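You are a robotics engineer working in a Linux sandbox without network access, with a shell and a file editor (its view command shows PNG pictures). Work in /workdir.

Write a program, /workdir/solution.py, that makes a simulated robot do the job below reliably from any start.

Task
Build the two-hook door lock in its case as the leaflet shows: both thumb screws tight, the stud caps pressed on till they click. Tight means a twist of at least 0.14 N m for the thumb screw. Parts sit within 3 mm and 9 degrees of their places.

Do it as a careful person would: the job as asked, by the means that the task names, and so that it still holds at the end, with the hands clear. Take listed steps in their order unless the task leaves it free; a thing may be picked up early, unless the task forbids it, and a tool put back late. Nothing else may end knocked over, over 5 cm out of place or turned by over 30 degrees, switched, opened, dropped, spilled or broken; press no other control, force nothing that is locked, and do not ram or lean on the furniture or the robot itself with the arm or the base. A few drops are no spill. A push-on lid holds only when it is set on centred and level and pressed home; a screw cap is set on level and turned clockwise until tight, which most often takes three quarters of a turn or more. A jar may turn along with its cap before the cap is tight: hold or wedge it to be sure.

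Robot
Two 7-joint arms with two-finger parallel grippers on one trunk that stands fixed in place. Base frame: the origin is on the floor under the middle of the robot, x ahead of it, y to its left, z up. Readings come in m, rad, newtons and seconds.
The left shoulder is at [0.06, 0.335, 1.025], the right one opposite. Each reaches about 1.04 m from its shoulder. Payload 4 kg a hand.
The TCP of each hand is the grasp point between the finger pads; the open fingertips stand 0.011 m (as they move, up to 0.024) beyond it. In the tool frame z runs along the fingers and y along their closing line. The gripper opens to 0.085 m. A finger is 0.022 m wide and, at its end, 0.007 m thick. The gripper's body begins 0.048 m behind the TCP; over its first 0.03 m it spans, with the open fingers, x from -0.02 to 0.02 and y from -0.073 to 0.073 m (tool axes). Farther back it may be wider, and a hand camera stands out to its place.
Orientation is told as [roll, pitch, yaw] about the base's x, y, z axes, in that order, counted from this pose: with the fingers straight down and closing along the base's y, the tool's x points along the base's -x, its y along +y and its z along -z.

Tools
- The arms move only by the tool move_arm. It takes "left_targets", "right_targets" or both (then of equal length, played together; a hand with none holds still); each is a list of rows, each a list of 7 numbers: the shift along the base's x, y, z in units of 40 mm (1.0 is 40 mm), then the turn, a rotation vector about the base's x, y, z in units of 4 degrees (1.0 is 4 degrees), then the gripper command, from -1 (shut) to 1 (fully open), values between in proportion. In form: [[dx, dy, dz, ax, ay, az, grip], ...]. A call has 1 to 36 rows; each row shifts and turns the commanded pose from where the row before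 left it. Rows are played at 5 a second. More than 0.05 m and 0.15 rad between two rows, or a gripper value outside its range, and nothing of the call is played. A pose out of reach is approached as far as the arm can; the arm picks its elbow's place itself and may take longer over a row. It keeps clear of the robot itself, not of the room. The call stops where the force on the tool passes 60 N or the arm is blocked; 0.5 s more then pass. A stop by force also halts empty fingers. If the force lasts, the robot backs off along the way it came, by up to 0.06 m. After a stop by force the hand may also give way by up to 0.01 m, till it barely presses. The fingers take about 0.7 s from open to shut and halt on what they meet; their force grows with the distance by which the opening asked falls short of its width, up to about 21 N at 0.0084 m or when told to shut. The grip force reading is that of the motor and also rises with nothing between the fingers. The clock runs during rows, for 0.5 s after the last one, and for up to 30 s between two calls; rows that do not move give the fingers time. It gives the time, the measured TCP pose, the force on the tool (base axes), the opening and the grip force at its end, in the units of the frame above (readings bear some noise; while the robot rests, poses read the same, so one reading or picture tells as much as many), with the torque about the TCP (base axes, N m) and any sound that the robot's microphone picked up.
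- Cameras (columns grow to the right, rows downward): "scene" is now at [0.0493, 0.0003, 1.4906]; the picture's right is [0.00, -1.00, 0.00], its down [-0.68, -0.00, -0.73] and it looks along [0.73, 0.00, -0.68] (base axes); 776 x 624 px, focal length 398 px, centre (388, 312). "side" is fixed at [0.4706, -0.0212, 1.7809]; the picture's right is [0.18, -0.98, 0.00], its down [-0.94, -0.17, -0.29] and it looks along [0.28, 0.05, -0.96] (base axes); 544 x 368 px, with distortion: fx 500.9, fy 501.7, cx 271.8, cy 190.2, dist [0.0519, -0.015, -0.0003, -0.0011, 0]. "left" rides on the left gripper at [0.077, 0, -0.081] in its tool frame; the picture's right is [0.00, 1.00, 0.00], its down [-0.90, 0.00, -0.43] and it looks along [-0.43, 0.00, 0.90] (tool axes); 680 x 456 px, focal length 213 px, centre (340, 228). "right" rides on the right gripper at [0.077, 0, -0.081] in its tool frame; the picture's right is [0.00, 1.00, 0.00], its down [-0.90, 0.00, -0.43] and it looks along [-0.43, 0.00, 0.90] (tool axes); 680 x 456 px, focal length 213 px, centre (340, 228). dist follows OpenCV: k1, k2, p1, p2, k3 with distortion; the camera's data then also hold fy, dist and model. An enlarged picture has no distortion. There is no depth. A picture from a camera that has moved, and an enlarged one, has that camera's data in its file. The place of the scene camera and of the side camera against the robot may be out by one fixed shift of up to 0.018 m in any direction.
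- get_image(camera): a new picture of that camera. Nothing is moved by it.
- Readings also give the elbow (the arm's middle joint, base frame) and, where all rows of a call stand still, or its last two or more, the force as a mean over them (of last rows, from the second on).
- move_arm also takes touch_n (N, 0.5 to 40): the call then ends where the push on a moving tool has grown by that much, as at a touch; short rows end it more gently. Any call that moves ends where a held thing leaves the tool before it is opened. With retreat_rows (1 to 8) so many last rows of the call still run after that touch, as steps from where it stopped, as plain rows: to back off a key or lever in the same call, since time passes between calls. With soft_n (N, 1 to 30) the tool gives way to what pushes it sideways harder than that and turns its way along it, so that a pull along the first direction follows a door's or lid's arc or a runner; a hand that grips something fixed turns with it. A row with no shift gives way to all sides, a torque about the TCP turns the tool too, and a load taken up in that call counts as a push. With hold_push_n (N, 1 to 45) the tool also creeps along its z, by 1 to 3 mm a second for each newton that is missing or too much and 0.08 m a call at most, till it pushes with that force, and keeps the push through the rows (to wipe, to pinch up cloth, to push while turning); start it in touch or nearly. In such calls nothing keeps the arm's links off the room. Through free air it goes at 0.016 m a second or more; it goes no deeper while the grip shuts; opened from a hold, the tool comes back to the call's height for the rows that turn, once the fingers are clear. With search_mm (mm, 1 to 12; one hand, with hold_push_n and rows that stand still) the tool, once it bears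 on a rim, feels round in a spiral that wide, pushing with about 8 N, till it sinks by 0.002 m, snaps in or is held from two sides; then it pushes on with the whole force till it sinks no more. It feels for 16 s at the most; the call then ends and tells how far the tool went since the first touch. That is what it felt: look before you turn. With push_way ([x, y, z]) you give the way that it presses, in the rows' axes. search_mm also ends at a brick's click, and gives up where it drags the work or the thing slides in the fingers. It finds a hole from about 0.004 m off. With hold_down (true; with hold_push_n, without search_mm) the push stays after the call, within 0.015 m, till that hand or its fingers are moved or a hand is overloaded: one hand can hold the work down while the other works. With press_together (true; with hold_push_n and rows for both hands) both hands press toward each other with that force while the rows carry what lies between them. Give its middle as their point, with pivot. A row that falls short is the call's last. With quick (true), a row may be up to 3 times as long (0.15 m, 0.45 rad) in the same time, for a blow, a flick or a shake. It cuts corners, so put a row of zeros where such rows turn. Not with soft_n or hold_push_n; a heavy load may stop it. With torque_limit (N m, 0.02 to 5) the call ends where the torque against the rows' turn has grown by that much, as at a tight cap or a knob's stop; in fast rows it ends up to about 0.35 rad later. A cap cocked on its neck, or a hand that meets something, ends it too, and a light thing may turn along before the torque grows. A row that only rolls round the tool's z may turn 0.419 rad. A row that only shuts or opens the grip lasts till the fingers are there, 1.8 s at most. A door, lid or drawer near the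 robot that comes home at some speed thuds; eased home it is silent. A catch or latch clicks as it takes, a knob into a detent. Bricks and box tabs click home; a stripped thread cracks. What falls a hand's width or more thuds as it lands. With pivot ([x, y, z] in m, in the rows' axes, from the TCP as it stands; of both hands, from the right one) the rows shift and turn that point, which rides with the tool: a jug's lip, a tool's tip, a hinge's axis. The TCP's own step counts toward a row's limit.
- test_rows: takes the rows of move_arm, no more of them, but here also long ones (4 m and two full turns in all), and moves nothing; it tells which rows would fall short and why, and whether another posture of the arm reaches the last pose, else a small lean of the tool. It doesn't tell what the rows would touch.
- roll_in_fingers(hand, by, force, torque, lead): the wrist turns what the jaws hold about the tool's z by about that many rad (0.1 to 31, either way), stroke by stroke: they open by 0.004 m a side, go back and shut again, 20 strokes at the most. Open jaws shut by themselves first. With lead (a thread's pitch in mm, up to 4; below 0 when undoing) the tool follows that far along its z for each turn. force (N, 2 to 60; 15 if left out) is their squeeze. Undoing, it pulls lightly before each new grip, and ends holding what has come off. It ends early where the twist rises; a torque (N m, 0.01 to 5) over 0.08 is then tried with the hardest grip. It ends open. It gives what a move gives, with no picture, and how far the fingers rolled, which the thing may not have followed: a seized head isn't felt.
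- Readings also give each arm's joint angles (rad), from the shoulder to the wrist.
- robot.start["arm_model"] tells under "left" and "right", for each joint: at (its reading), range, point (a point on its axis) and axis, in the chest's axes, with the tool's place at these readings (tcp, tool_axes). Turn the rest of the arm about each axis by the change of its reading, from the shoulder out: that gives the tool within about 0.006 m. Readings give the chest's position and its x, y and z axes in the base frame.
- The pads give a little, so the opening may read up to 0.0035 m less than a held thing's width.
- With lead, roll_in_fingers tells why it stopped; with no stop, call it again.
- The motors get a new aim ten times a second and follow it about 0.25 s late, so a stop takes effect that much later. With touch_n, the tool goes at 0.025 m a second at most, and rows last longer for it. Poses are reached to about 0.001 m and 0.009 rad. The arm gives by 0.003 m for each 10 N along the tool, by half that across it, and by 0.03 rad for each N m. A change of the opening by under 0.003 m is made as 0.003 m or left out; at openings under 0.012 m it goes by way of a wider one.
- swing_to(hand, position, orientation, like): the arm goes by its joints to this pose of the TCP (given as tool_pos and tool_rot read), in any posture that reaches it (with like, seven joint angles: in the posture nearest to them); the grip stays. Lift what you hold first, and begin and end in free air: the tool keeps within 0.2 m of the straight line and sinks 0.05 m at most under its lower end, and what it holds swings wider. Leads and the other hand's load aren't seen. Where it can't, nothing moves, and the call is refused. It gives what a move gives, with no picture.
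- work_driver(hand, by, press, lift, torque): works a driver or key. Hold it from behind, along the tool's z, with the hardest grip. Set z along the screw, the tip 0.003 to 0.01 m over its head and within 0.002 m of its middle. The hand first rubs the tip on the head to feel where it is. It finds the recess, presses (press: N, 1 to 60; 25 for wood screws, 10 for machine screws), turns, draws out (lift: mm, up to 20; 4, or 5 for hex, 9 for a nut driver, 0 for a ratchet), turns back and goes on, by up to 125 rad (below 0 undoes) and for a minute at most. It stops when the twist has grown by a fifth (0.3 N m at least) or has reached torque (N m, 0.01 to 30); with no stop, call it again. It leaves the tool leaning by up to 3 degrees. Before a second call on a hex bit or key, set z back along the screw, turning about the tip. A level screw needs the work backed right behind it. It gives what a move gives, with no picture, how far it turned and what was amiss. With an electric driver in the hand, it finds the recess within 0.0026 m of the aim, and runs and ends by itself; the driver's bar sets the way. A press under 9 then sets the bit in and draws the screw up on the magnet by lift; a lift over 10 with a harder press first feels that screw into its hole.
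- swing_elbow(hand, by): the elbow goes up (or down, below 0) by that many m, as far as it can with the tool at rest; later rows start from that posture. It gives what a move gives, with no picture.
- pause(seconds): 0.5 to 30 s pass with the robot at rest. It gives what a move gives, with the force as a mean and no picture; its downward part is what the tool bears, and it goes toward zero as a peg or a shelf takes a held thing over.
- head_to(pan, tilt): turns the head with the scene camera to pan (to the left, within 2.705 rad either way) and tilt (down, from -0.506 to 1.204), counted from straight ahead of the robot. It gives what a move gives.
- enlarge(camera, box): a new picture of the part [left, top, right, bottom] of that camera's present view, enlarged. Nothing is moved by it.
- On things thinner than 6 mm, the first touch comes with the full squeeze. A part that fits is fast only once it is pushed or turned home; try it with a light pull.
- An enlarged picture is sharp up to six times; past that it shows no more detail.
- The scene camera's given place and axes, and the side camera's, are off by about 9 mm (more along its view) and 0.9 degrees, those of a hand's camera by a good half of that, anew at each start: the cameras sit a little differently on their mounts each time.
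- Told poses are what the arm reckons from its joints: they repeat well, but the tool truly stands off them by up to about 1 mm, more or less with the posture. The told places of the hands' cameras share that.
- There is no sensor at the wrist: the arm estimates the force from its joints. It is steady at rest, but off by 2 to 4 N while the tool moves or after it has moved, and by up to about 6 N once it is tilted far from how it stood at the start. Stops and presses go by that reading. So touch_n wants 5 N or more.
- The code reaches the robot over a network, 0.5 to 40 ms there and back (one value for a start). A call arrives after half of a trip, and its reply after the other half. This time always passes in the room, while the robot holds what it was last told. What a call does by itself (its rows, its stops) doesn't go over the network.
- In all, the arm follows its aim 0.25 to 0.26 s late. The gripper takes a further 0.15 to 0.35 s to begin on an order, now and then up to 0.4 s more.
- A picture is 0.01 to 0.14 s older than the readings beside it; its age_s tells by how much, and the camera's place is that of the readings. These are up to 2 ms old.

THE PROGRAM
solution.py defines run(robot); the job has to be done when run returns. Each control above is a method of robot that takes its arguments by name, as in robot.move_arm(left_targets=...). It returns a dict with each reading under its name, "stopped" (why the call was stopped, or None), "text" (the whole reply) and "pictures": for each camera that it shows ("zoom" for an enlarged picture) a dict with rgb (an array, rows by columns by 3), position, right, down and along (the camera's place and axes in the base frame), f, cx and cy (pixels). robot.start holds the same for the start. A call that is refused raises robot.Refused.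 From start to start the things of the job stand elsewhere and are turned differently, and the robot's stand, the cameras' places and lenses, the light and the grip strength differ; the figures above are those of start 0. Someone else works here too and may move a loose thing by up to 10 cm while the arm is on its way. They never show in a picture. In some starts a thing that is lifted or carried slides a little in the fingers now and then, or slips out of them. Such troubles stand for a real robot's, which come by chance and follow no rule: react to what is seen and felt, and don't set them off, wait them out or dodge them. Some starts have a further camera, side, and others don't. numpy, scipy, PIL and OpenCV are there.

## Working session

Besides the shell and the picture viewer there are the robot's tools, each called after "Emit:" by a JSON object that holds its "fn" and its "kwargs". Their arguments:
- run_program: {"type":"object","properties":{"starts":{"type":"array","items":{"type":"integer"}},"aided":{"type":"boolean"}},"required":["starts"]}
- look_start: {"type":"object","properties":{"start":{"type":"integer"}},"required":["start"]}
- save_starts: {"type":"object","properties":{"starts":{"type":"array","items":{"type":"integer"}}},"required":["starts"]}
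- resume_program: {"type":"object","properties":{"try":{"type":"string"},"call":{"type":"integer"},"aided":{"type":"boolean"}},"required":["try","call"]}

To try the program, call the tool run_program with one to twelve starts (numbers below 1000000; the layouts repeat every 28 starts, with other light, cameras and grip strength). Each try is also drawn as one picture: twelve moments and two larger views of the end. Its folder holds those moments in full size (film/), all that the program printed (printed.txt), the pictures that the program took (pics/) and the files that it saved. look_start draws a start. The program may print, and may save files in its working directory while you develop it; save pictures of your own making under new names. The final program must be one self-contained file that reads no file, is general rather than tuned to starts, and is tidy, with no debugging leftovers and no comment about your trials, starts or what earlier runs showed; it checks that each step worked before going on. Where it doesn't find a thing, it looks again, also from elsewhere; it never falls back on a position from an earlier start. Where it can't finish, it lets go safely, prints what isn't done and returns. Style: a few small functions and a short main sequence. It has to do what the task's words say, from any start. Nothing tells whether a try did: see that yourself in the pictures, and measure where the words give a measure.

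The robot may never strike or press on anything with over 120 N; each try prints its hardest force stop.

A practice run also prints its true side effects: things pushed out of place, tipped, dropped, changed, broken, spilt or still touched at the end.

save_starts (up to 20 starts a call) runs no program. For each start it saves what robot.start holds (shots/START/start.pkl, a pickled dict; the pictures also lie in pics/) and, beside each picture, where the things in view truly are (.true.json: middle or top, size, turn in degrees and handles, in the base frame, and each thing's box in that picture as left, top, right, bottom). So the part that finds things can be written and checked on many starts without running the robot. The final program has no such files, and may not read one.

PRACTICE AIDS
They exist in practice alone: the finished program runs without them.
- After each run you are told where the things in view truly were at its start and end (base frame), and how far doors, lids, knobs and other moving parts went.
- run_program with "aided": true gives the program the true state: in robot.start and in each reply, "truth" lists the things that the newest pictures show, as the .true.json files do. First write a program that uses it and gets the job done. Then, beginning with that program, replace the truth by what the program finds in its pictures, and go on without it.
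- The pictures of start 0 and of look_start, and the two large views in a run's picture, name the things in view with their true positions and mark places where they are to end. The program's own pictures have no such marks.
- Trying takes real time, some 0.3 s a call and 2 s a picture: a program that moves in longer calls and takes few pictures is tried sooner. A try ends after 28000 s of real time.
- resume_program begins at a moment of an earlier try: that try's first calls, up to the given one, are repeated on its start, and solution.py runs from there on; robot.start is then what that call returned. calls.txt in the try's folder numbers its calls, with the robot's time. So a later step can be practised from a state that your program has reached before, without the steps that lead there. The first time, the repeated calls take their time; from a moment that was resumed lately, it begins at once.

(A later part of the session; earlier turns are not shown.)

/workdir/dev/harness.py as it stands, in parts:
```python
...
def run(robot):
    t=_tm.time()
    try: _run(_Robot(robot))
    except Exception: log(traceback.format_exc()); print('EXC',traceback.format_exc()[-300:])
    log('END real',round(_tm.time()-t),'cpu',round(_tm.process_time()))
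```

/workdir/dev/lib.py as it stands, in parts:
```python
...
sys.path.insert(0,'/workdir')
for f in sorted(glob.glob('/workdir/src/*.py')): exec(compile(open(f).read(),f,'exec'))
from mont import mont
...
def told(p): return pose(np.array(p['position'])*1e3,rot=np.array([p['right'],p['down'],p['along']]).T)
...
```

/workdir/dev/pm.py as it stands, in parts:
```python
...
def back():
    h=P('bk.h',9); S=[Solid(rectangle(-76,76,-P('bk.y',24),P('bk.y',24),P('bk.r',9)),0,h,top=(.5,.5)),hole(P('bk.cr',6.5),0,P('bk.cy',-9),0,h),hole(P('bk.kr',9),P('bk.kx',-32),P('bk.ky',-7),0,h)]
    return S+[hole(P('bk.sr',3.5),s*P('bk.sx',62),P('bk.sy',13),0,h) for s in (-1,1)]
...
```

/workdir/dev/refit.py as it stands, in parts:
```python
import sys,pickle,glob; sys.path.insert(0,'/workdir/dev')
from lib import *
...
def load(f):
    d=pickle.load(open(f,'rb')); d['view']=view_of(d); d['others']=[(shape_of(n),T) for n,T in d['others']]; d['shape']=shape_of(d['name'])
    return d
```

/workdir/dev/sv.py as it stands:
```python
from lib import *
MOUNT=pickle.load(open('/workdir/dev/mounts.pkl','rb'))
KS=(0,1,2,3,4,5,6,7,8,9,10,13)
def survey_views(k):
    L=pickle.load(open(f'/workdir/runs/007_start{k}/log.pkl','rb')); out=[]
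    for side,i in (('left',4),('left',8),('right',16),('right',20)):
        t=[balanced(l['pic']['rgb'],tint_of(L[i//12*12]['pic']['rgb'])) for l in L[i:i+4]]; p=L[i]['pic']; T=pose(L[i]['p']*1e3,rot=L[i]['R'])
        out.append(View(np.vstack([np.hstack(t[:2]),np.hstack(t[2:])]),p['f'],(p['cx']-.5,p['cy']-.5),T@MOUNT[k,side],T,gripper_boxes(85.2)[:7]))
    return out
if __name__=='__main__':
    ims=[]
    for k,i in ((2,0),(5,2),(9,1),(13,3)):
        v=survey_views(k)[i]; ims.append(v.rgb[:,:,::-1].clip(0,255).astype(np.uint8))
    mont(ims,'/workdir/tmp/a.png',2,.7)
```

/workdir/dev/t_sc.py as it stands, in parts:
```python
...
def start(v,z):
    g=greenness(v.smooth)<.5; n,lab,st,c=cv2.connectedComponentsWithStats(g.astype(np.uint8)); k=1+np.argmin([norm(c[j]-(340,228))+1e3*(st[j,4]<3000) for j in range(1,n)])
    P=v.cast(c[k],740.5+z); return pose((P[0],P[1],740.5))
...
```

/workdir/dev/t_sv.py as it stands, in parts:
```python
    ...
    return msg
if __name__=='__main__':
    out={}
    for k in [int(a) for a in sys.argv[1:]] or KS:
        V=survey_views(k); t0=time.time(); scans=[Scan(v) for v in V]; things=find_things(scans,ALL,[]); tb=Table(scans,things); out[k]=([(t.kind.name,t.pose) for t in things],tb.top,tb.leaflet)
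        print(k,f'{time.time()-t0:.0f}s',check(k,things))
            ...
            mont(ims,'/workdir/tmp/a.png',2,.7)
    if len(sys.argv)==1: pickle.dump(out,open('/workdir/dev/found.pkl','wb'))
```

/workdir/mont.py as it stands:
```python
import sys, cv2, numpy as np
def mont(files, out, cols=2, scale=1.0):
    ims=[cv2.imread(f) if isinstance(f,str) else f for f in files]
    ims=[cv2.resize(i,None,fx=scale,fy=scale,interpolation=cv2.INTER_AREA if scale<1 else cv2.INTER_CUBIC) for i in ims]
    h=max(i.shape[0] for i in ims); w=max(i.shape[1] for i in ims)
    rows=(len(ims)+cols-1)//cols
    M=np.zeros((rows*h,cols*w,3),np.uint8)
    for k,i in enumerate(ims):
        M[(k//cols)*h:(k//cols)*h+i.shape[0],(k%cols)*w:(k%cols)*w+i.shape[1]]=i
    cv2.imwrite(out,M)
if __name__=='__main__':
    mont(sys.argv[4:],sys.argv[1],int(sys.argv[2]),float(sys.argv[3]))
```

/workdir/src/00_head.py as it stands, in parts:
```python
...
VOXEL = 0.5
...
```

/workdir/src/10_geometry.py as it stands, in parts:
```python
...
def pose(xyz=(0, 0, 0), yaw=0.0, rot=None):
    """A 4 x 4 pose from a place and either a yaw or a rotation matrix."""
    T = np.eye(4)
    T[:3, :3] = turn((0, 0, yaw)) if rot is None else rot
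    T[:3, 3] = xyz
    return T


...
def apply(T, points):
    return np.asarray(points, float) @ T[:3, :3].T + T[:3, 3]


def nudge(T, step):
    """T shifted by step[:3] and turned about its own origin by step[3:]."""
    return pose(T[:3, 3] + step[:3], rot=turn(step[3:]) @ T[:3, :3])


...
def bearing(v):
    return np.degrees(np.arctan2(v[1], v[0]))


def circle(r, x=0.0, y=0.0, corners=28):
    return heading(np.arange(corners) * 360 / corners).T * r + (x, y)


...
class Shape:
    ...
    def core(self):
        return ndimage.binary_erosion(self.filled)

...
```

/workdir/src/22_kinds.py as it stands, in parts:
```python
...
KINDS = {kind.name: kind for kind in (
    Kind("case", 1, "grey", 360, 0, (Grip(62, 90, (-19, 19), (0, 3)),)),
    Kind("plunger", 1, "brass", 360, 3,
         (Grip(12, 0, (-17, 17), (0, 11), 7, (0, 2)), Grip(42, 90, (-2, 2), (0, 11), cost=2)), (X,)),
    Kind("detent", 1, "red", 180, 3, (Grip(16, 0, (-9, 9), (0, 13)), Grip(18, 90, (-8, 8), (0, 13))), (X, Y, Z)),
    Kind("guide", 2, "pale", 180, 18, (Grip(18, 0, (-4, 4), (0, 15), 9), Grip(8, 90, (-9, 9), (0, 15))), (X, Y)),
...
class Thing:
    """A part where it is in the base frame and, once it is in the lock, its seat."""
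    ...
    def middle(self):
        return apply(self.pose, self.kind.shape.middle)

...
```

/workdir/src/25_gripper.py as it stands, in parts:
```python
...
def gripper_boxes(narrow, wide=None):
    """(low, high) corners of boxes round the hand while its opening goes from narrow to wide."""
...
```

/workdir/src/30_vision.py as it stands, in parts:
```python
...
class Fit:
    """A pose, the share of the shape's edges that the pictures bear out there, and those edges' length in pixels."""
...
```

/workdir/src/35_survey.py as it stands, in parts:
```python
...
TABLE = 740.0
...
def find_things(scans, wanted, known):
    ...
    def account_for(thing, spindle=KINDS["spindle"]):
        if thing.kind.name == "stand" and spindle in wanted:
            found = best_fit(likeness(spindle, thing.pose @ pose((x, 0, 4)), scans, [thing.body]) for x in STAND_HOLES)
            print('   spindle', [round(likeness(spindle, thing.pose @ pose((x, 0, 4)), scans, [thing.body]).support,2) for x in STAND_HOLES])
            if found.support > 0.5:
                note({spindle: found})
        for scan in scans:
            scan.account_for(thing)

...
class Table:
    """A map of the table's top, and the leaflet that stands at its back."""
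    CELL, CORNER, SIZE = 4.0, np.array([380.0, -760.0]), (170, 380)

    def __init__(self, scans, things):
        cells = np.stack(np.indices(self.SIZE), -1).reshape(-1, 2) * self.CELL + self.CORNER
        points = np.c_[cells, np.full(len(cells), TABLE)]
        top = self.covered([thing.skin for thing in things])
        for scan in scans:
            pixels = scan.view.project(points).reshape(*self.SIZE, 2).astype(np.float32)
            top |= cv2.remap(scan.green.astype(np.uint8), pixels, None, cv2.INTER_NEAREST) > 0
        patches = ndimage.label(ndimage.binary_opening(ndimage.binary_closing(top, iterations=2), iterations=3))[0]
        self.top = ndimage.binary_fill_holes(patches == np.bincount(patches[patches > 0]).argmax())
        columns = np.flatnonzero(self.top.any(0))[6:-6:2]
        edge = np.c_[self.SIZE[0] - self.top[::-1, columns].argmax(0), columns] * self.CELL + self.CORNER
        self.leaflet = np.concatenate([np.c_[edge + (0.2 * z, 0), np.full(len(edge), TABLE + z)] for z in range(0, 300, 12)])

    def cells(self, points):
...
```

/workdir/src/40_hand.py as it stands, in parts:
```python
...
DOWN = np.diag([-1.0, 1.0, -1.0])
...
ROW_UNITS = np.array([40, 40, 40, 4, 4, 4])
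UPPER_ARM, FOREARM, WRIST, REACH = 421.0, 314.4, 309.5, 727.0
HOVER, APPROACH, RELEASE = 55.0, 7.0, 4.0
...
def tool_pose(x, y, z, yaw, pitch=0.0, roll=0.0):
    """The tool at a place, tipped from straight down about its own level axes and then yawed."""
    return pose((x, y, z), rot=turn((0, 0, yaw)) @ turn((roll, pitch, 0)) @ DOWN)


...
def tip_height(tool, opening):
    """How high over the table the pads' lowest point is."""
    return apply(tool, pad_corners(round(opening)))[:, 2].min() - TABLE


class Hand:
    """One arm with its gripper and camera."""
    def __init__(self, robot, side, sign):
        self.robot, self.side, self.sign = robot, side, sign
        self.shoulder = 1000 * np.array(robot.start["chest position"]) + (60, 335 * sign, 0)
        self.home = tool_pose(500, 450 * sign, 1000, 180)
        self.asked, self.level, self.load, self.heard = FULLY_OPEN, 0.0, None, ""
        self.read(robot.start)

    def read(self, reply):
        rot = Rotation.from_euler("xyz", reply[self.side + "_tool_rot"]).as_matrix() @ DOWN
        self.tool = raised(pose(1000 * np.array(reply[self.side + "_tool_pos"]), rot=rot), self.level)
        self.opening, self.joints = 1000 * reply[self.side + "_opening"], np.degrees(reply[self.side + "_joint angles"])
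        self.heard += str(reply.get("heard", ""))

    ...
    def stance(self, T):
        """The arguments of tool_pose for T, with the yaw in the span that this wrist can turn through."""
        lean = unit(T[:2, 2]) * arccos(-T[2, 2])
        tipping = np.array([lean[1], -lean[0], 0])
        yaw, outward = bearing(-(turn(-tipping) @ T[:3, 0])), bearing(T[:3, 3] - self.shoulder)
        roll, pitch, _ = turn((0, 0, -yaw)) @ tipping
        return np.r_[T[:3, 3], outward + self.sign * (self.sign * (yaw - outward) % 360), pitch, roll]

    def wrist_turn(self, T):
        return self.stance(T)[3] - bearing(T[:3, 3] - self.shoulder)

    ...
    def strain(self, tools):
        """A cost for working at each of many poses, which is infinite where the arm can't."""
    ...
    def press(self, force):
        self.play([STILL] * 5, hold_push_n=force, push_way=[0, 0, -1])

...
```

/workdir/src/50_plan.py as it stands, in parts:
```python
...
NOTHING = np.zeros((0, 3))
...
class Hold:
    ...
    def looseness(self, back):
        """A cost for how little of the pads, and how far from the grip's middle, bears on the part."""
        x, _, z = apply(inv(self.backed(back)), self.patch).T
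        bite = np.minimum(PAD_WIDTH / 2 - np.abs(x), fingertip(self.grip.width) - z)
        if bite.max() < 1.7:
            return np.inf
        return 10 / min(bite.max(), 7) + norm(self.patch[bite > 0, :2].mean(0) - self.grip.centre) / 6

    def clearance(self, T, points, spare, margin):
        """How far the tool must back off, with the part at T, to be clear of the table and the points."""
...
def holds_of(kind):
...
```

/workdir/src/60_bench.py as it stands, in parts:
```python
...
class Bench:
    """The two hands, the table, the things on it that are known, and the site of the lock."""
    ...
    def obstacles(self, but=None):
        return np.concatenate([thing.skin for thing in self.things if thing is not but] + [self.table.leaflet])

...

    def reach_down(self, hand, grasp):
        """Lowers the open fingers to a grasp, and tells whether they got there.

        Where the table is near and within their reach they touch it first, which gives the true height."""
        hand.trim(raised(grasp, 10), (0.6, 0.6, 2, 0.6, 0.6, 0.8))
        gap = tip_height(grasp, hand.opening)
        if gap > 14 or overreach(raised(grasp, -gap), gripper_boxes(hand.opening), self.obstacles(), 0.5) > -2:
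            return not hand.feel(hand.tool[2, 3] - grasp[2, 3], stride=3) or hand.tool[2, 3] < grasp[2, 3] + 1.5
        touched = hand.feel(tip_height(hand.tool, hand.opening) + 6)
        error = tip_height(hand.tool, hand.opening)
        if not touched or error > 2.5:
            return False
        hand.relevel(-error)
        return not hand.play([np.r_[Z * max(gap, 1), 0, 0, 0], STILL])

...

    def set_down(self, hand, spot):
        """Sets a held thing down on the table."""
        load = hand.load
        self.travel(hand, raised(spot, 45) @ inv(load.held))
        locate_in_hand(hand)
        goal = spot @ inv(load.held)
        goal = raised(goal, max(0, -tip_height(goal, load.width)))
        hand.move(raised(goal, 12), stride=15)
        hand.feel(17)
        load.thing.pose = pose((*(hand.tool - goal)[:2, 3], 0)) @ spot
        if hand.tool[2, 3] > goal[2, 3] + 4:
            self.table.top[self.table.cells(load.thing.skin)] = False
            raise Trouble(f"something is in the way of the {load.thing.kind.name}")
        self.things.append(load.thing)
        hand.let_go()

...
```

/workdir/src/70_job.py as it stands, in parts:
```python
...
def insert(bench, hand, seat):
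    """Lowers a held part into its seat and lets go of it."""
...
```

```bash
cd /workdir; sed -i "/print('   spindle'/d; s/if found.support > 0.5:/if found.support > 0.4:/" src/35_survey.py; cat > dev/mock.py <<'EOF'
import sys; sys.path.insert(0,'/workdir/dev')
for f in sorted(__import__('glob').glob('/workdir/src/*.py')): exec(compile(open(f).read(),f,'exec'))
import pickle,time
np.set_printoptions(suppress=True,linewidth=200,precision=1)
FOUND=pickle.load(open('/workdir/dev/found.pkl','rb')); MOUNT=pickle.load(open('/workdir/dev/mounts.pkl','rb'))
G={}
class Fake:
    class Refused(Exception): pass
    def __init__(s):
        s.T={'left':tool_pose(431,160,1064,0),'right':tool_pose(500,-200,1013,0)}; s.o={'left':85.2,'right':85.2}; s.t=0; s.start=s.reply(); s.start['chest position']=[0,0,1.025]; s.hits=set()
    def reply(s,**k):
        r=dict(stopped=None); r.update(k)
        for side,T in s.T.items():
            r[side+'_tool_pos']=T[:3,3]/1e3; r[side+'_tool_rot']=Rotation.from_matrix(T[:3,:3]@DOWN).as_euler('xyz'); r[side+'_opening']=s.o[side]/1e3; r[side+'_joint angles']=[0]*7
        return r
    def check(s,side):
        b=G['bench']; h=b.hands[side=='right']; T=s.T[side]
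        if not b.table or T[2,3]>TABLE+330: return
        for name,p in [(t.kind.name,t.skin) for t in b.things if norm(t.middle[:2]-T[:2,3])<300]+[('leaflet',b.table.leaflet)]:
            q=apply(inv(T),p)
            for i,(lo,hi) in enumerate(gripper_boxes(s.o[side])):
                if np.all((q>lo+.3)&(q<hi-.3),1).any(): s.hits.add((name,i))
            if h.load and name!='leaflet':
                sh=h.load.thing.kind.shape; c=np.round((apply(inv(T@h.load.held),p)-sh.corner)/VOXEL).astype(int); c=c[np.all((c>=0)&(c<sh.core.shape),1)]
                if len(c) and sh.core[c[:,0],c[:,1],c[:,2]].sum()>3: s.hits.add((name,h.load.thing.kind.name))
        if tip_height(T,s.o[side])<-.3: s.hits.add(('table',0))
    def move_arm(s,left_targets=None,right_targets=None,**k):
        side='left' if left_targets else 'right'; rows=left_targets or right_targets; assert len(rows)<=36
        for r in rows:
            st=np.array(r[:6])*ROW_UNITS; assert norm(st[:3])<=50 and norm(st[3:])<=8.6,st; assert -1<=r[6]<=1
            s.T[side]=nudge(s.T[side],st); s.o[side]=(r[6]+1)/2*85.2 or G['width']; s.t+=.2
            if CHECK and norm(st)>0: s.check(side)
        s.t+=.5
        return s.reply(**({'heard':'snap'} if k.get('hold_push_n',0)>25 else {}))
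    def swing_to(s,hand,position,orientation,like):
        s.T[hand]=tool_pose(*np.array(position)*1e3,np.degrees(orientation[2])); s.t+=5; return s.reply()
    def roll_in_fingers(s,hand,**k): s.o[hand]=29.6; return s.reply(stopped='rose to the torque asked for')
def fit(shape,guess,spread,views,others=()): return Fit(guess,.8,100)
Hand.look=lambda *a:None
def gauge(h): h.mount=MOUNT[0,h.side]
Hand.gauge_camera=gauge
_feel=Hand.feel
def feel(h,down,stride=2.):
    who=sys._getframe(1).f_code.co_name
    _feel(h,down-{'reach_down':6*(stride==2),'set_down':5,'insert':4}[who],stride); return stride==2
Hand.feel=feel
def survey(b,afresh=False):
    if b.table: return
    th,top,leaf=FOUND[G['k']]; b.things=[Thing(KINDS[n],T) for n,T in th]; b.table=Table.__new__(Table); b.table.top,b.table.leaflet=top.copy(),leaf
Bench.survey=survey
_grip=Bench.grip
def grip(b,t,p):
    G['width']=p.hold.grip.width; s=p.hand.stance(t.pose@p.tool); G['out'].append(f"{t.kind.name[:4]}:{p.hand.side[0]}{p.hold.grip.width:g}/{s[4]:.0f}/{p.cost:.0f}"); _grip(b,t,p)
Bench.grip=grip
_sd=Bench.set_down
def sd(b,h,spot): G['out'][-1]+='>TABLE'+('' if spot[2,2]>.99 else '(lying)'); _sd(b,h,spot)
Bench.set_down=sd
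_bi=Bench.__init__
def bi(b,r): _bi(b,r); G['bench']=b
Bench.__init__=bi
_tg=tighten
def tighten(b,s): G['width']=19.8; _tg(b,s)
CHECK=True
if __name__=='__main__':
    for k in [int(a) for a in sys.argv[1:]] or FOUND:
        G.update(k=k,out=[]); r=Fake(); t0=time.time(); run(r); b=G['bench']
        print(k,'site',b.site[:2,3],f'{bearing(b.site[:,0]):.0f}',' '.join(G['out']),f'robot {r.t:.0f}s cpu {time.time()-t0:.0f}s',r.hits)
EOF
python dev/mock.py 3 2>&1 | tail -20
```

```text
The lock is built.
3 site [600.   0.] 100 hook:l22/0/4>TABLE case:l62/0/4>TABLE plun:l12/0/1 dete:l16/0/1 guid:l18/0/2 guid:l18/0/2 hub:l34.8/-10/6 hook:l22/0/2 hook:l22/0/2 bar:l13/0/2 face:l4/0/1 cove:l58/-17/8 scre:r19.8/0/1 scre:r19.8/0/1 back:r48/0/1 spin:r8/10/3 leve:r19/0/1 cyli:r17/0/1 hand:r14/0/2 cap:r14/0/1 cap:r14/-20/7 robot 736s cpu 19s {('stand', 'spindle')}
```

```bash
cd /workdir; (python dev/mock.py 0 1 2 4 5 6 > tmp/m1.txt 2>&1 &) ; python dev/mock.py 7 8 9 10 13 > tmp/m2.txt 2>&1; sleep 25; cat tmp/m1.txt tmp/m2.txt | grep -v 'lock is built'
```

```text
0 site [610.  40.] -90 guid:l8/0/4>TABLE face:r4/0/5>TABLE case:r62/30/8>TABLE plun:l12/0/1 dete:l18/0/1 guid:l18/0/2 guid:l18/0/2 hub:l34.8/0/3 hook:l22/0/2 hook:l22/0/2 bar:l13/-1/2 face:r4/0/1 cove:l6/10/12 scre:l19.8/0/1 scre:r19.8/0/1 back:r48/10/3 spin:r8/20/4 leve:r19/0/1 cyli:r17/0/1 hand:r14/0/1 cap:l14/0/1 cap:r14/10/3 robot 802s cpu 20s {('stand', 'spindle')}
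1 site [550.  50.] 90 guid:r18/0/4>TABLE face:r4/0/8>TABLE case:r62/0/4>TABLE plun:l12/0/1 dete:l16/0/1 guid:r18/0/2 guid:l18/-20/7 hub:l34.8/0/3 hook:l22/0/2 hook:l22/0/2 bar:l13/-0/2 face:r4/0/1 cove:l6/10/11 scre:r19.8/0/1 scre:l19.8/0/1 back:r48/0/2 spin:r8/10/3 leve:r19/0/1 cyli:r17/-20/4 hand:r14/0/1 cap:r14/0/1 cap:r14/10/3 robot 753s cpu 17s {('stand', 'spindle')}
2 site [ 700. -150.] 90 case:r62/0/4>TABLE plun:r12/0/1 dete:r16/0/1 guid:r18/0/2 guid:r18/0/2 hub:r34.8/0/3 hook:r22/0/2 hook:l22/20/5 bar:r13/20/6 face:r4/0/1 cove:l58/3/10>TABLE cove:r58/0/4 scre:r19.8/0/1 scre:r19.8/10/4 back:r48/0/1 spin:r8/10/3 leve:r19/0/1 cyli:r17/20/4 hand:r14/0/1 cap:r14/0/2 cap:r14/-10/4 robot 728s cpu 19s {('stand', 'spindle')}
4 site [640. -20.] 120 hook:l22/0/6>TABLE case:r62/0/4>TABLE plun:l12/0/3 dete:r16/10/3 guid:r18/0/2 guid:l18/0/2 hub:l34.8/0/3 hook:l22/-10/4 hook:l22/0/2 bar:l13/-0/2 face:r4/0/1 cove:l6/20/12 scre:r19.8/0/1 scre:r19.8/0/1 back:r48/0/1 spin:r8/10/3 leve:r19/0/1 cyli:r17/20/4 hand:r14/0/2 cap:r14/0/1 cap:r14/-10/4 robot 761s cpu 17s {('stand', 'spindle')}
5 site [580.  60.] 110 face:l4/0/7>TABLE case:l62/10/6>TABLE plun:l12/0/1 dete:l16/0/1 guid:l18/0/2 guid:l18/20/7 hub:l34.8/0/3 hook:l22/0/2 hook:l22/0/2 bar:l13/0/2 face:l4/0/1 cove:l58/-3/5 scre:r19.8/0/1 scre:r19.8/0/2 back:r48/0/1 spin:r8/10/3 leve:l19/0/1 cyli:r17/0/2 hand:r14/0/1 cap:r14/0/1 cap:r14/0/2 robot 750s cpu 17s {('stand', 'spindle'), ('leaflet', 8)}
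6 site [ 693.8 -199.9] -88 plun:r12/0/1 dete:l16/40/11 guid:r18/0/2 guid:r18/20/7 hub:r34.8/0/6 hook:r22/0/2 hook:r5/20/12 bar:r13/-9/5 face:r4/0/1 cove:r6/20/12 scre:r19.8/0/1 scre:r19.8/0/2 back:r48/0/1 spin:r8/10/3 leve:r40.5/20/9>TABLE leve:r19/0/1 cyli:r17/0/1 hand:r14/10/3 cap:r14/0/1 cap:r14/10/3 robot 643s cpu 19s {('stand', 'spindle')}
7 site [550. -70.] -80 face:l4/0/7>TABLE case:r62/0/4>TABLE plun:l12/0/1 dete:r16/0/1 guid:l18/0/2 guid:l18/0/2 hub:l34.8/0/3 hook:l22/0/2 hook:r22/10/6 bar:l13/-0/2 face:l4/0/1 cove:l58/20/11 scre:r19.8/0/1 scre:r19.8/0/1 back:r48/0/1 spin:r8/10/3 leve:r19/-30/8 cyli:r17/0/2 hand:r14/0/2 cap:r14/0/1 cap:r14/30/6 robot 785s cpu 19s {('stand', 'spindle')}
Trouble: no hand can take the lever there.
Trouble: no hand can take the lever there.
Trouble: no hand can take the lever there.
Trouble: no hand can take the lever there.
Trouble: no hand can take the lever there.
Trouble: no hand can take the lever there.
Not done: fit the lever, fit the cylinder, fit the handle, fit the cap, fit the cap.
8 site [ 660. -130.] 70 case:r62/0/4>TABLE plun:r42/10/7 dete:r16/0/1 guid:r18/0/2 guid:l18/0/5>TABLE guid:r18/0/3 hub:r34.8/0/3 hook:r22/0/2 hook:l22/10/4 bar:r13/30/7 face:r4/0/1 cove:l58/20/14>TABLE cove:r58/0/4 scre:r19.8/0/1 scre:r19.8/-10/3 back:r48/0/1 spin:r8/10/3 robot 601s cpu 16s {('stand', 'spindle')}
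9 site [590. -20.] 90 face:r4/0/7>TABLE case:r62/0/4>TABLE plun:l12/0/1 dete:l18/-30/6 guid:l18/0/2 guid:l18/0/2 hub:l34.8/0/3 hook:l22/0/2 hook:l22/0/2 bar:l13/-0/2 face:r4/0/1 cove:l6/10/11 scre:r19.8/0/1 scre:r19.8/-20/4 back:r48/0/3 spin:r8/10/3 leve:r19/0/1 cyli:r17/0/1 hand:r14/0/1 cap:r14/10/3 cap:r14/20/4 robot 744s cpu 16s {('stand', 'spindle')}
10 site [550. -70.] -90 face:r4/0/7>TABLE case:r62/0/4>TABLE plun:l12/10/3 dete:l16/0/1 guid:l18/0/2 guid:l18/0/2 hub:l34.8/0/3 hook:l22/0/2 hook:l22/0/3 bar:l13/-0/2 face:r4/0/1 cove:l58/-20/9 scre:r19.8/0/2 scre:r19.8/-10/3 back:r48/0/1 spin:r8/10/3 leve:r19/0/1 cyli:r17/0/2 hand:r14/0/1 cap:r14/0/1 cap:r14/20/4 robot 787s cpu 16s {('stand', 'spindle')}
13 site [640. -10.] 90 case:r62/0/4>TABLE plun:l12/0/2 dete:l16/0/1 guid:l18/0/2 guid:l18/0/2 hub:l34.8/0/3 hook:l22/0/3 hook:l5/30/18>TABLE hook:l22/0/2 bar:l13/-0/2 face:r4/0/1 cove:l6/20/12 scre:r19.8/0/1 scre:r19.8/10/3 back:r48/0/1 spin:r8/10/3 leve:r19/0/1 cyli:r17/0/1 hand:r14/0/2 cap:r14/0/1 cap:r14/-10/3 robot 751s cpu 17s {('stand', 'spindle')}
```

```bash
cd /workdir; cat > tmp/t5.py <<'EOF'
import sys; sys.path.insert(0,'/workdir/dev')
from mock import *
import mock
for k in FOUND:
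    th,top,leaf=FOUND[k]
    far=[(n,T[:2,3].round().astype(int).tolist(),round(bearing(T[:,0]))) for n,T in th if T[0,3]>815]
    print(k,'leaf x',leaf[:,0].min(),far)
th,top,leaf=FOUND[8]
for n,T in th: print(n,T[:3,3],round(bearing(T[:,0])))
EOF
python tmp/t5.py; grep -n "def strain" -A 20 src/40_hand.py | head -5; diff tmp/src_v1/40_hand.py src/40_hand.py | grep -n 'possible\|cost\|twist'
```

```text
0 leaf x 892.0 [('cover', [825, 249], 91), ('stand', [836, -255], 90), ('spindle', [836, -306], 90)]
1 leaf x 844.0 []
2 leaf x 836.0 [('cylinder', [826, -532], 15)]
3 leaf x 844.0 [('cap', [854, -185], 15), ('cover', [840, 363], -33)]
4 leaf x 840.0 [('cylinder', [845, -411], 44)]
5 leaf x 844.0 [('guide', [881, 260], 62)]
6 leaf x 828.0 [('lever', [873, -438], 109)]
7 leaf x 844.0 [('cover', [853, 252], 149), ('lever', [912, -461], -164), ('cap', [875, -357], 15)]
8 leaf x 848.0 [('cover', [847, 158], -20), ('lever', [910, -418], -112), ('cap', [833, -480], 0)]
9 leaf x 852.0 [('detent', [882, 217], 146), ('screw', [833, -376], 15), ('cap', [841, -334], 15)]
10 leaf x 848.0 [('cap', [839, -363], 15)]
13 leaf x 840.0 [('hook', [891, 212], -90), ('screw', [819, -344], 0)]
bar [705.1 100.1 749.8] 90
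case [ 689.1 -133.5  740. ] -91
hook [638.  103.1 740. ] -61
hook [505.3  33.7 740. ] 176
hub [619.7 -64.1 740. ] 36
detent [617.2  17.4 740. ] 118
plunger [534.9 236.9 740. ] 64
cylinder [ 622.7 -298.6  740. ] 30
guide [733.5 261.3 740. ] 49
guide [543.9 100.6 740. ] 41
cap [ 789.7 -111.8  740. ] 0
cover [846.7 158.1 746.2] -20
backplate [ 702.9 -350.4  740. ] 71
stand [ 786.6 -405.6  740. ] 90
spindle [ 786.8 -456.   744. ] 89
handle [ 626.1 -498.6  740. ] 172
lever [ 910.4 -418.2  740. ] -112
screw [ 538.  -413.4  740. ] 15
screw [ 782.4 -289.7  740. ] 0
cap [ 832.9 -480.   740. ] 0
rack [757.2  99.7 740. ] 90
faceplate [ 562.9 -102.6  740. ] -92
87:    def strain(self, tools):
88-        """A cost for working at each of many poses, which is infinite where the arm can't."""
89-        along = tools[..., :3, 2]
90-        wrist = tools[..., :3, 3] - WRIST * along - self.shoulder
91-        span, outward = norm(wrist[..., :2], axis=-1), unit(wrist * (1, 1, 0))
73:<         twist = np.degrees(np.arccos(np.sum(unit(place[..., :2]) * unit(tools[..., 1::-1, 1]) * (1, -1), -1).clip(-1, 1)))
75:<         cost = (np.maximum(stretch - 705, 0) / 12 + np.maximum(35 - twist, 0) / 8 + np.maximum(across - 100, 0) / 60)
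76:<         return np.where((stretch < REACH) & (bend > -0.36) & (twist > 20) & (across < 240), cost, np.inf)
82:>         twist = arccos(-np.sum(unit(forearm - bend[..., None] * along) * tools[..., :3, 0], -1))
85:>         cost = (np.maximum(stretch - 705, 0) / 12 + np.maximum(35 - twist, 0) / 8 + tilt / 20 + (tilt / 42) ** 2 +
87:>         possible = ((stretch < REACH) & (span > 330) & (bend > -0.36) & (bend < 0.97) & (np.sum(under * along, -1) > -0.1) &
88:>                     (twist > 20) & (across.max(0) < 575) & (tilt < 62))
89:>         return np.where(possible, cost, np.inf)
```

```bash
cd /workdir; cat > tmp/t5.py <<'EOF'
import sys; sys.path.insert(0,'/workdir/dev')
from mock import *
for k in FOUND:
    th,top,leaf=FOUND[k]; e=leaf[:len(leaf)//25]
    print(k,[(int(y),int(e[np.argmin(abs(e[:,1]-y)),0])) for y in range(-500,501,100)])
G.update(k=8,out=[]); r=Fake(); b=Bench(r); b.survey()
t=[t for t in b.things if t.kind.name=='lever'][0]; h=b.hands[1]
for hold in holds_of(t.kind):
    T=t.pose@hold.tool
    if T[2,2]>-.45: continue
    wrist=apply(T,(0,0,-WRIST))-h.shoulder
    if norm(wrist)<740:
        c=hold.clearance(t.pose,b.obstacles(t),APPROACH,1.5); c0=hold.clearance(t.pose,NOTHING,APPROACH,1.5)
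        print(hold.grip.width,h.stance(T).round(),f'reach {norm(wrist):.0f} turn {h.wrist_turn(T):.0f} strain {h.strain(T):.1f} back {c:.1f} {c0:.1f} loose {hold.looseness(c):.1f}')
EOF
python tmp/t5.py | head -70
```

```text
0 [(-500, 952), (-400, 952), (-300, 952), (-200, 952), (-100, 896), (0, 896), (100, 900), (200, 900), (300, 952), (400, 952), (500, 952)]
1 [(-500, 956), (-400, 956), (-300, 956), (-200, 848), (-100, 848), (0, 848), (100, 852), (200, 952), (300, 948), (400, 948), (500, 948)]
2 [(-500, 952), (-400, 836), (-300, 840), (-200, 848), (-100, 852), (0, 856), (100, 956), (200, 960), (300, 944), (400, 944), (500, 944)]
3 [(-500, 956), (-400, 956), (-300, 956), (-200, 960), (-100, 848), (0, 848), (100, 848), (200, 848), (300, 956), (400, 956), (500, 956)]
4 [(-500, 944), (-400, 944), (-300, 944), (-200, 844), (-100, 844), (0, 848), (100, 848), (200, 948), (300, 948), (400, 948), (500, 948)]
5 [(-500, 948), (-400, 948), (-300, 948), (-200, 944), (-100, 852), (0, 848), (100, 848), (200, 844), (300, 948), (400, 948), (500, 948)]
6 [(-500, 960), (-400, 960), (-300, 960), (-200, 848), (-100, 840), (0, 836), (100, 832), (200, 952), (300, 952), (400, 952), (500, 952)]
7 [(-500, 952), (-400, 948), (-300, 848), (-200, 848), (-100, 848), (0, 848), (100, 848), (200, 956), (300, 940), (400, 940), (500, 940)]
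8 [(-500, 940), (-400, 940), (-300, 848), (-200, 848), (-100, 848), (0, 848), (100, 944), (200, 944), (300, 944), (400, 944), (500, 944)]
9 [(-500, 952), (-400, 952), (-300, 952), (-200, 852), (-100, 852), (0, 852), (100, 852), (200, 948), (300, 948), (400, 948), (500, 948)]
10 [(-500, 948), (-400, 948), (-300, 852), (-200, 852), (-100, 852), (0, 848), (100, 852), (200, 948), (300, 940), (400, 940), (500, 940)]
13 [(-500, 960), (-400, 960), (-300, 960), (-200, 852), (-100, 848), (0, 844), (100, 844), (200, 952), (300, 952), (400, 952), (500, 952)]
40.5 [ 900. -426.  760. -202.   30.   -0.] reach 697 turn -195 strain 2.0 back 99.0 5.0 loose inf
40.5 [ 898. -425.  758. -202.   40.   -0.] reach 654 turn -195 strain 2.9 back 81.6 6.4 loose inf
40.5 [ 896. -424.  756. -202.   50.   -0.] reach 619 turn -195 strain 3.9 back 72.6 8.2 loose inf
40.5 [ 895. -424.  754. -202.   60.   -0.] reach 597 turn -195 strain inf back 60.1 10.8 loose inf
40.5 [ 896. -424.  757. -202.   30.   -0.] reach 692 turn -195 strain 2.0 back 94.7 7.9 loose inf
40.5 [ 894. -423.  755. -202.   40.   -0.] reach 650 turn -195 strain 2.9 back 81.6 10.6 loose inf
40.5 [ 893. -423.  753. -202.   50.   -0.] reach 617 turn -195 strain 3.9 back 72.6 14.1 loose inf
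40.5 [ 892. -423.  750. -202.   60.   -0.] reach 595 turn -195 strain inf back 60.1 19.4 loose inf
40.5 [ 904. -427.  762. -202.   30.   -0.] reach 701 turn -195 strain 2.0 back 99.0 2.1 loose inf
40.5 [ 901. -426.  761. -202.   40.   -0.] reach 657 turn -195 strain 2.9 back 82.7 2.2 loose inf
40.5 [ 899. -425.  760. -202.   50.   -0.] reach 622 turn -195 strain 3.9 back 72.6 2.2 loose inf
40.5 [ 897. -424.  759. -202.   60.   -0.] reach 598 turn -195 strain inf back 64.2 2.1 loose inf
40.5 [ 895. -424.  754.  -22.  -60.    0.] reach 597 turn -15 strain inf back 99.0 99.0 loose inf
40.5 [ 896. -424.  756.  -22.  -50.    0.] reach 619 turn -15 strain 3.9 back 72.6 55.8 loose inf
40.5 [ 898. -425.  758.  -22.  -40.    0.] reach 654 turn -15 strain 2.9 back 81.6 19.4 loose inf
40.5 [ 900. -426.  760.  -22.  -30.    0.] reach 697 turn -15 strain 3.2 back 99.0 5.0 loose inf
40.5 [ 897. -424.  759.  -22.  -60.    0.] reach 598 turn -15 strain inf back 99.0 99.0 loose inf
40.5 [ 899. -425.  760.  -22.  -50.    0.] reach 622 turn -15 strain 3.9 back 72.6 49.9 loose inf
40.5 [ 901. -426.  761.  -22.  -40.    0.] reach 657 turn -15 strain 2.9 back 82.7 15.2 loose inf
40.5 [ 904. -427.  762.  -22.  -30.    0.] reach 701 turn -15 strain 3.3 back 99.0 2.1 loose inf
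40.5 [ 892. -423.  750.  -22.  -60.    0.] reach 595 turn -15 strain inf back 99.0 99.0 loose inf
40.5 [ 893. -423.  753.  -22.  -50.    0.] reach 617 turn -15 strain 3.9 back 72.6 61.8 loose inf
40.5 [ 894. -423.  755.  -22.  -40.    0.] reach 650 turn -15 strain 2.9 back 81.6 23.6 loose inf
40.5 [ 896. -424.  757.  -22.  -30.    0.] reach 692 turn -15 strain 3.1 back 94.7 7.9 loose inf
```

```bash
cd /workdir; ls shots/8/pics; python mont.py tmp/m.png 2 1.0 shots/8/pics/*scene.png shots/7/pics/*scene.png
```

```text
000_left.json
000_left.png
000_left.true.json
000_right.json
000_right.png
000_right.true.json
000_scene.json
000_scene.png
000_scene.true.json
000_side.json
000_side.png
000_side.true.json
```

View /workdir/tmp/m.png

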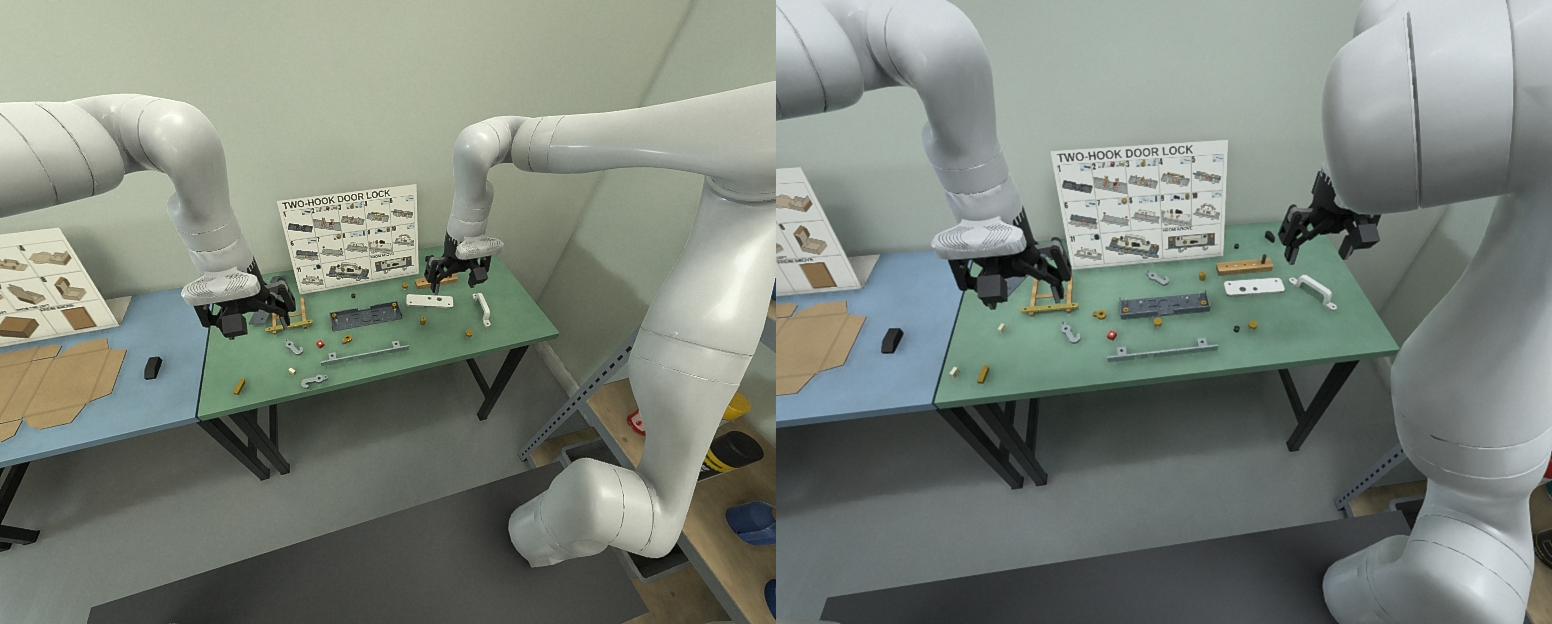

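```bash
cd /workdir; cat > tmp/t6.py <<'EOF'
import sys; sys.path.insert(0,'/workdir/dev')
from lib import *
ims=[]
for k in (0,8,7,3):
    j=json.load(open(f'shots/{k}/pics/000_scene.json')); im=cv2.imread(f'shots/{k}/pics/000_scene.png')
    if k==0: print(j)
    g=cv2.createCLAHE(6,(4,4)).apply(cv2.cvtColor(im,cv2.COLOR_BGR2GRAY)); im=cv2.cvtColor(g,cv2.COLOR_GRAY2BGR)
    C=told(j); f=j.get('f') or j.get('focal_px'); 
    pr=lambda P:(lambda l:np.int32(f*l[:,:2]/l[:,2:]+(j['cx'],j['cy'])))(apply(inv(C),P))
    for y in (-900,-1000,-1100,-1200):
        p=pr([(x,y,0) for x in range(500,1201,100)]); [cv2.circle(im,tuple(q),2,(0,0,255),-1) for q in p]; cv2.putText(im,str(y),tuple(p[0]),0,.35,(0,0,255))
    ims.append(im[:520,380:])
mont(ims,'tmp/m.png',4,1.2)
EOF
python tmp/t6.py
```

```text
{'position': [0.0493, 0.0003, 1.4906], 'right': [0.0029, -1.0, 0.0], 'down': [-0.6826, -0.0019, -0.7308], 'along': [0.7308, 0.0021, -0.6826], 'f': 397.9, 'cx': 388.0, 'cy': 312.0, 'age_s': 0.045}
```

View /workdir/tmp/m.png

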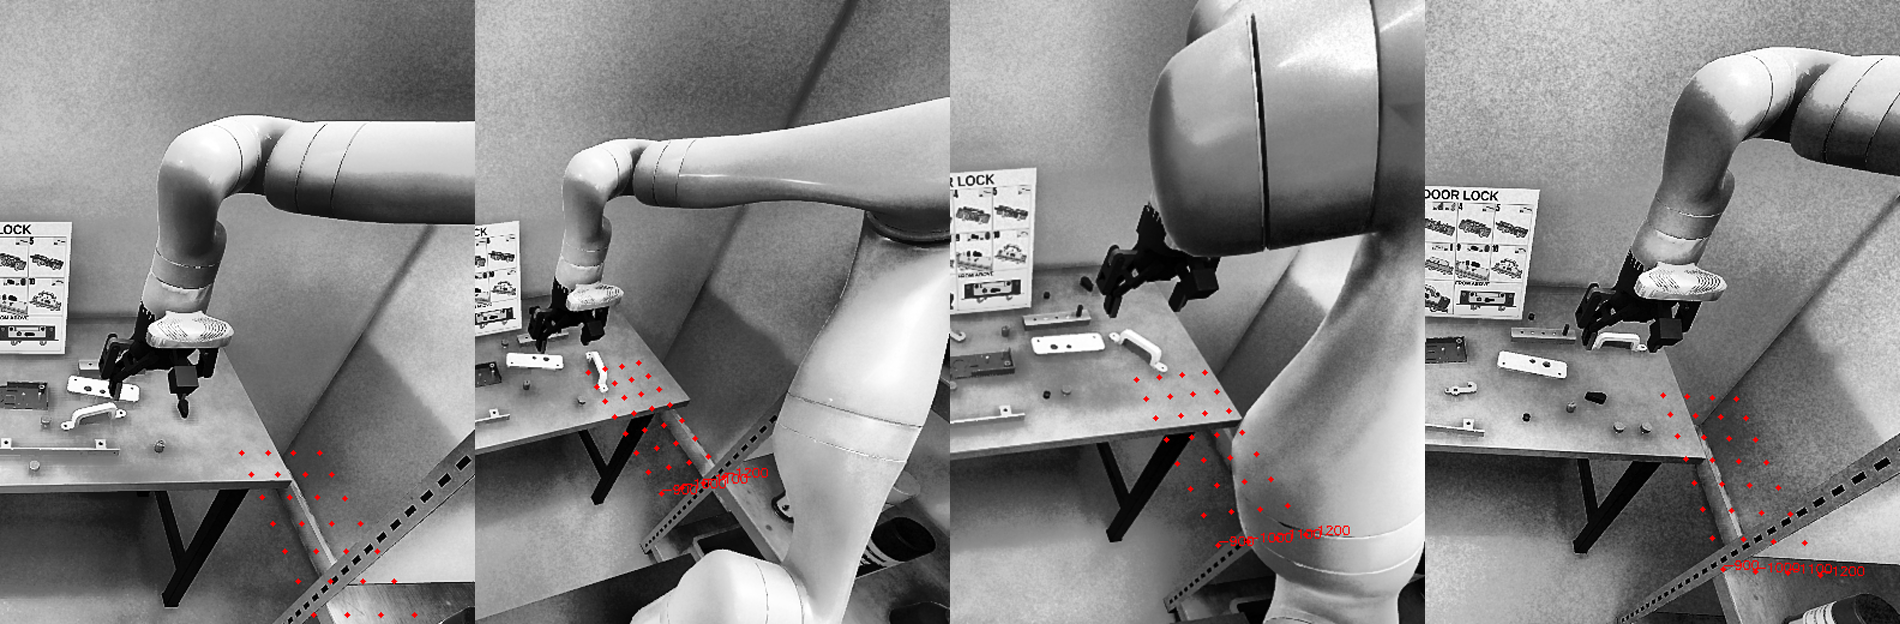

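```bash
cd /workdir; cat > tmp/t6.py <<'EOF'
import sys; sys.path.insert(0,'/workdir/dev')
from lib import *
for k,x0,corner,floor in ((0,0,[(433,228),(288,452)],[(283,495),(325,570)]),(8,475,[(848,40),(660,340)],[(665,415),(703,470)]),(3,1425,[(1868,225),(1698,425)],[(1697,468),(1730,540)])):
    j=json.load(open(f'shots/{k}/pics/000_scene.json')); C=told(j)
    ray=lambda p:C[:3,:3]@np.array([((p[0]-x0)/1.2+380-j['cx'])/j['f'],(p[1]/1.2-j['cy'])/j['f'],1])
    F=[C[:3,3]-ray(p)*C[2,3]/ray(p)[2] for p in floor]; y=np.mean([f[1] for f in F])-15
    print(k,[f.round() for f in F],[ (C[:3,3]+ray(p)*(y-C[1,3])/ray(p)[1]).round() for p in corner])
EOF
python tmp/t6.py
```

```text
0 [array([1012., -981.,    0.]), array([  737., -1000.,     0.])] [array([ 1122., -1006.,   969.]), array([ 1125., -1006.,   104.])]
8 [array([  852., -1141.,     0.]), array([  551., -1137.,     0.])] [array([  968., -1154.,  1354.]), array([ 1092., -1154.,   278.])]
3 [array([ 862., -931.,    0.]), array([ 597., -955.,    0.])] [array([1020., -958.,  914.]), array([1018., -958.,   57.])]
```

```bash
cd /workdir; python - <<'EOF'
p='/workdir/src/35_survey.py'; s=open(p).read()
s=s.replace('''    """A map of the table's top, and the leaflet that stands at its back."""''','''    """A map of the table's top, and points on its backdrop: the leaflet that leans there and the wall beyond."""''')
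s=s.replace('''        self.leaflet = np.concatenate([np.c_[edge + (0.2 * z, 0), np.full(len(edge), TABLE + z)] for z in range(0, 300, 12)])
''','''        edge[edge[:, 0] > edge[:, 0].max() - 25, 0] += 30
        self.backdrop = np.concatenate([np.c_[edge + (0.2 * z + depth, 0), np.full(len(edge), TABLE + z)]
                                        for z in range(0, 300, 12) for depth in (0, 35, 70)])
''')
open(p,'w').write(s)
EOF
sed -i 's/table\.leaflet/table.backdrop/g' src/*.py dev/mock.py; sed -i 's/tb\.leaflet/tb.backdrop/' dev/t_sv.py; (cd dev; python t_sv.py | tr '\n' ';'); (python dev/mock.py 0 1 2 3 4 5 > tmp/m1.txt 2>&1 &) ; python dev/mock.py 6 7 8 9 10 13 > tmp/m2.txt 2>&1; sleep 10; cat tmp/m1.txt tmp/m2.txt | grep -v 'lock is built' | sed 's/ [a-z]*:[lr][0-9.]*\/-*[0-9]*\/[0-5]\b\([^>]\)/\1/g; s/ [a-z]*:[lr][0-9.]*\/-*[0-9]*\/[0-5]\b\([^>]\)/\1/g'
```

```text
0 21s [];1 10s [];2 12s [];3 10s ['bar off [-0.9  2.9 -2.5] 0'];4 9s [];5 9s [];6 12s ['hub off [-1.1  3.3  0.5] -1', 'detent off [-1.1  3.7 -0.4] 0'];7 12s [];8 15s [];9 11s ['detent off [ 5.5  0.6 -0.4] 0'];10 12s [];13 10s [];0 site [610.  40.] -90 guid:l8/0/4>TABLE face:r4/0/5>TABLE case:r62/30/8>TABLE guid:l18/0/2 bar:l13/-1/2 cove:l6/10/12 spin:r8/20/4 cap:l14/0/1 robot 802s cpu 22s {('stand', 'spindle')}
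1 site [550.  50.] 90 guid:r18/0/4>TABLE face:r4/0/8>TABLE case:r62/0/4>TABLE guid:l18/-20/7 bar:l13/-0/2 cove:l6/10/11 spin:r8/10/3 cap:r14/0/1 robot 753s cpu 18s {('stand', 'spindle')}
2 site [ 700. -150.] 90 case:r62/0/4>TABLE guid:r18/0/2 bar:r13/20/6 cove:l58/3/10>TABLE back:r48/0/1 hand:r14/0/1 robot 728s cpu 21s {('stand', 'spindle')}
3 site [600.   0.] 100 hook:l22/0/4>TABLE case:l62/0/4>TABLE guid:l18/0/2 hub:l34.8/-10/6 face:l4/0/1 cove:l58/-17/8 spin:r8/10/3 cap:r14/0/1 cap:r14/-20/7 robot 736s cpu 17s {('stand', 'spindle')}
4 site [640. -20.] 120 hook:l22/0/6>TABLE case:r62/0/4>TABLE guid:l18/0/2 bar:l13/-0/2 cove:l6/20/12 spin:r8/10/3 cap:r14/0/1 robot 761s cpu 17s {('stand', 'spindle')}
5 site [580.  60.] 110 face:l4/0/7>TABLE case:l62/10/6>TABLE guid:l18/-20/8 bar:l13/0/2 scre:r19.8/0/2 cyli:r17/0/2 robot 750s cpu 17s {('stand', 'spindle')}
6 site [ 693.8 -199.9] -88 dete:l16/40/11 guid:r18/20/7 hub:r34.8/0/6 hook:r5/20/12 cove:r6/20/12 spin:r8/10/3 leve:r40.5/20/9>TABLE cap:r14/0/1 robot 643s cpu 23s {('stand', 'spindle')}
7 site [550. -70.] -80 face:l4/0/7>TABLE case:r62/0/4>TABLE guid:l18/0/2 hook:r22/10/6 cove:l58/20/11 spin:r8/10/3 leve:r19/-30/8 cap:r14/30/6 robot 785s cpu 17s {('stand', 'spindle')}
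Trouble: no hand can take the lever there.
Trouble: no hand can take the lever there.
Trouble: no hand can take the lever there.
Trouble: no hand can take the lever there.
Trouble: no hand can take the lever there.
Trouble: no hand can take the lever there.
Not done: fit the lever, fit the cylinder, fit the handle, fit the cap, fit the cap.
8 site [ 660. -130.] 70 case:r62/0/4>TABLE plun:r42/10/7 guid:l18/0/5>TABLE hook:l22/10/4 bar:r13/30/7 cove:l58/20/14>TABLE back:r48/0/1 robot 601s cpu 18s {('stand', 'spindle')}
9 site [590. -20.] 90 face:r4/0/7>TABLE case:r62/0/4>TABLE dete:l18/-30/6 hook:l22/0/2 cove:l6/10/11 spin:r8/10/3 cap:r14/10/3 robot 744s cpu 17s {('stand', 'spindle')}
10 site [550. -70.] -90 face:r4/0/7>TABLE case:r62/0/4>TABLE guid:l18/0/2 bar:l13/-0/2 cove:l58/-20/9 spin:r8/10/3 cap:r14/0/1 robot 787s cpu 17s {('stand', 'spindle')}
13 site [640. -10.] 90 case:r62/0/4>TABLE guid:l18/0/2 hook:l5/30/18>TABLE cove:l6/20/12 spin:r8/10/3 cap:r14/0/1 robot 751s cpu 17s {('stand', 'spindle')}
```

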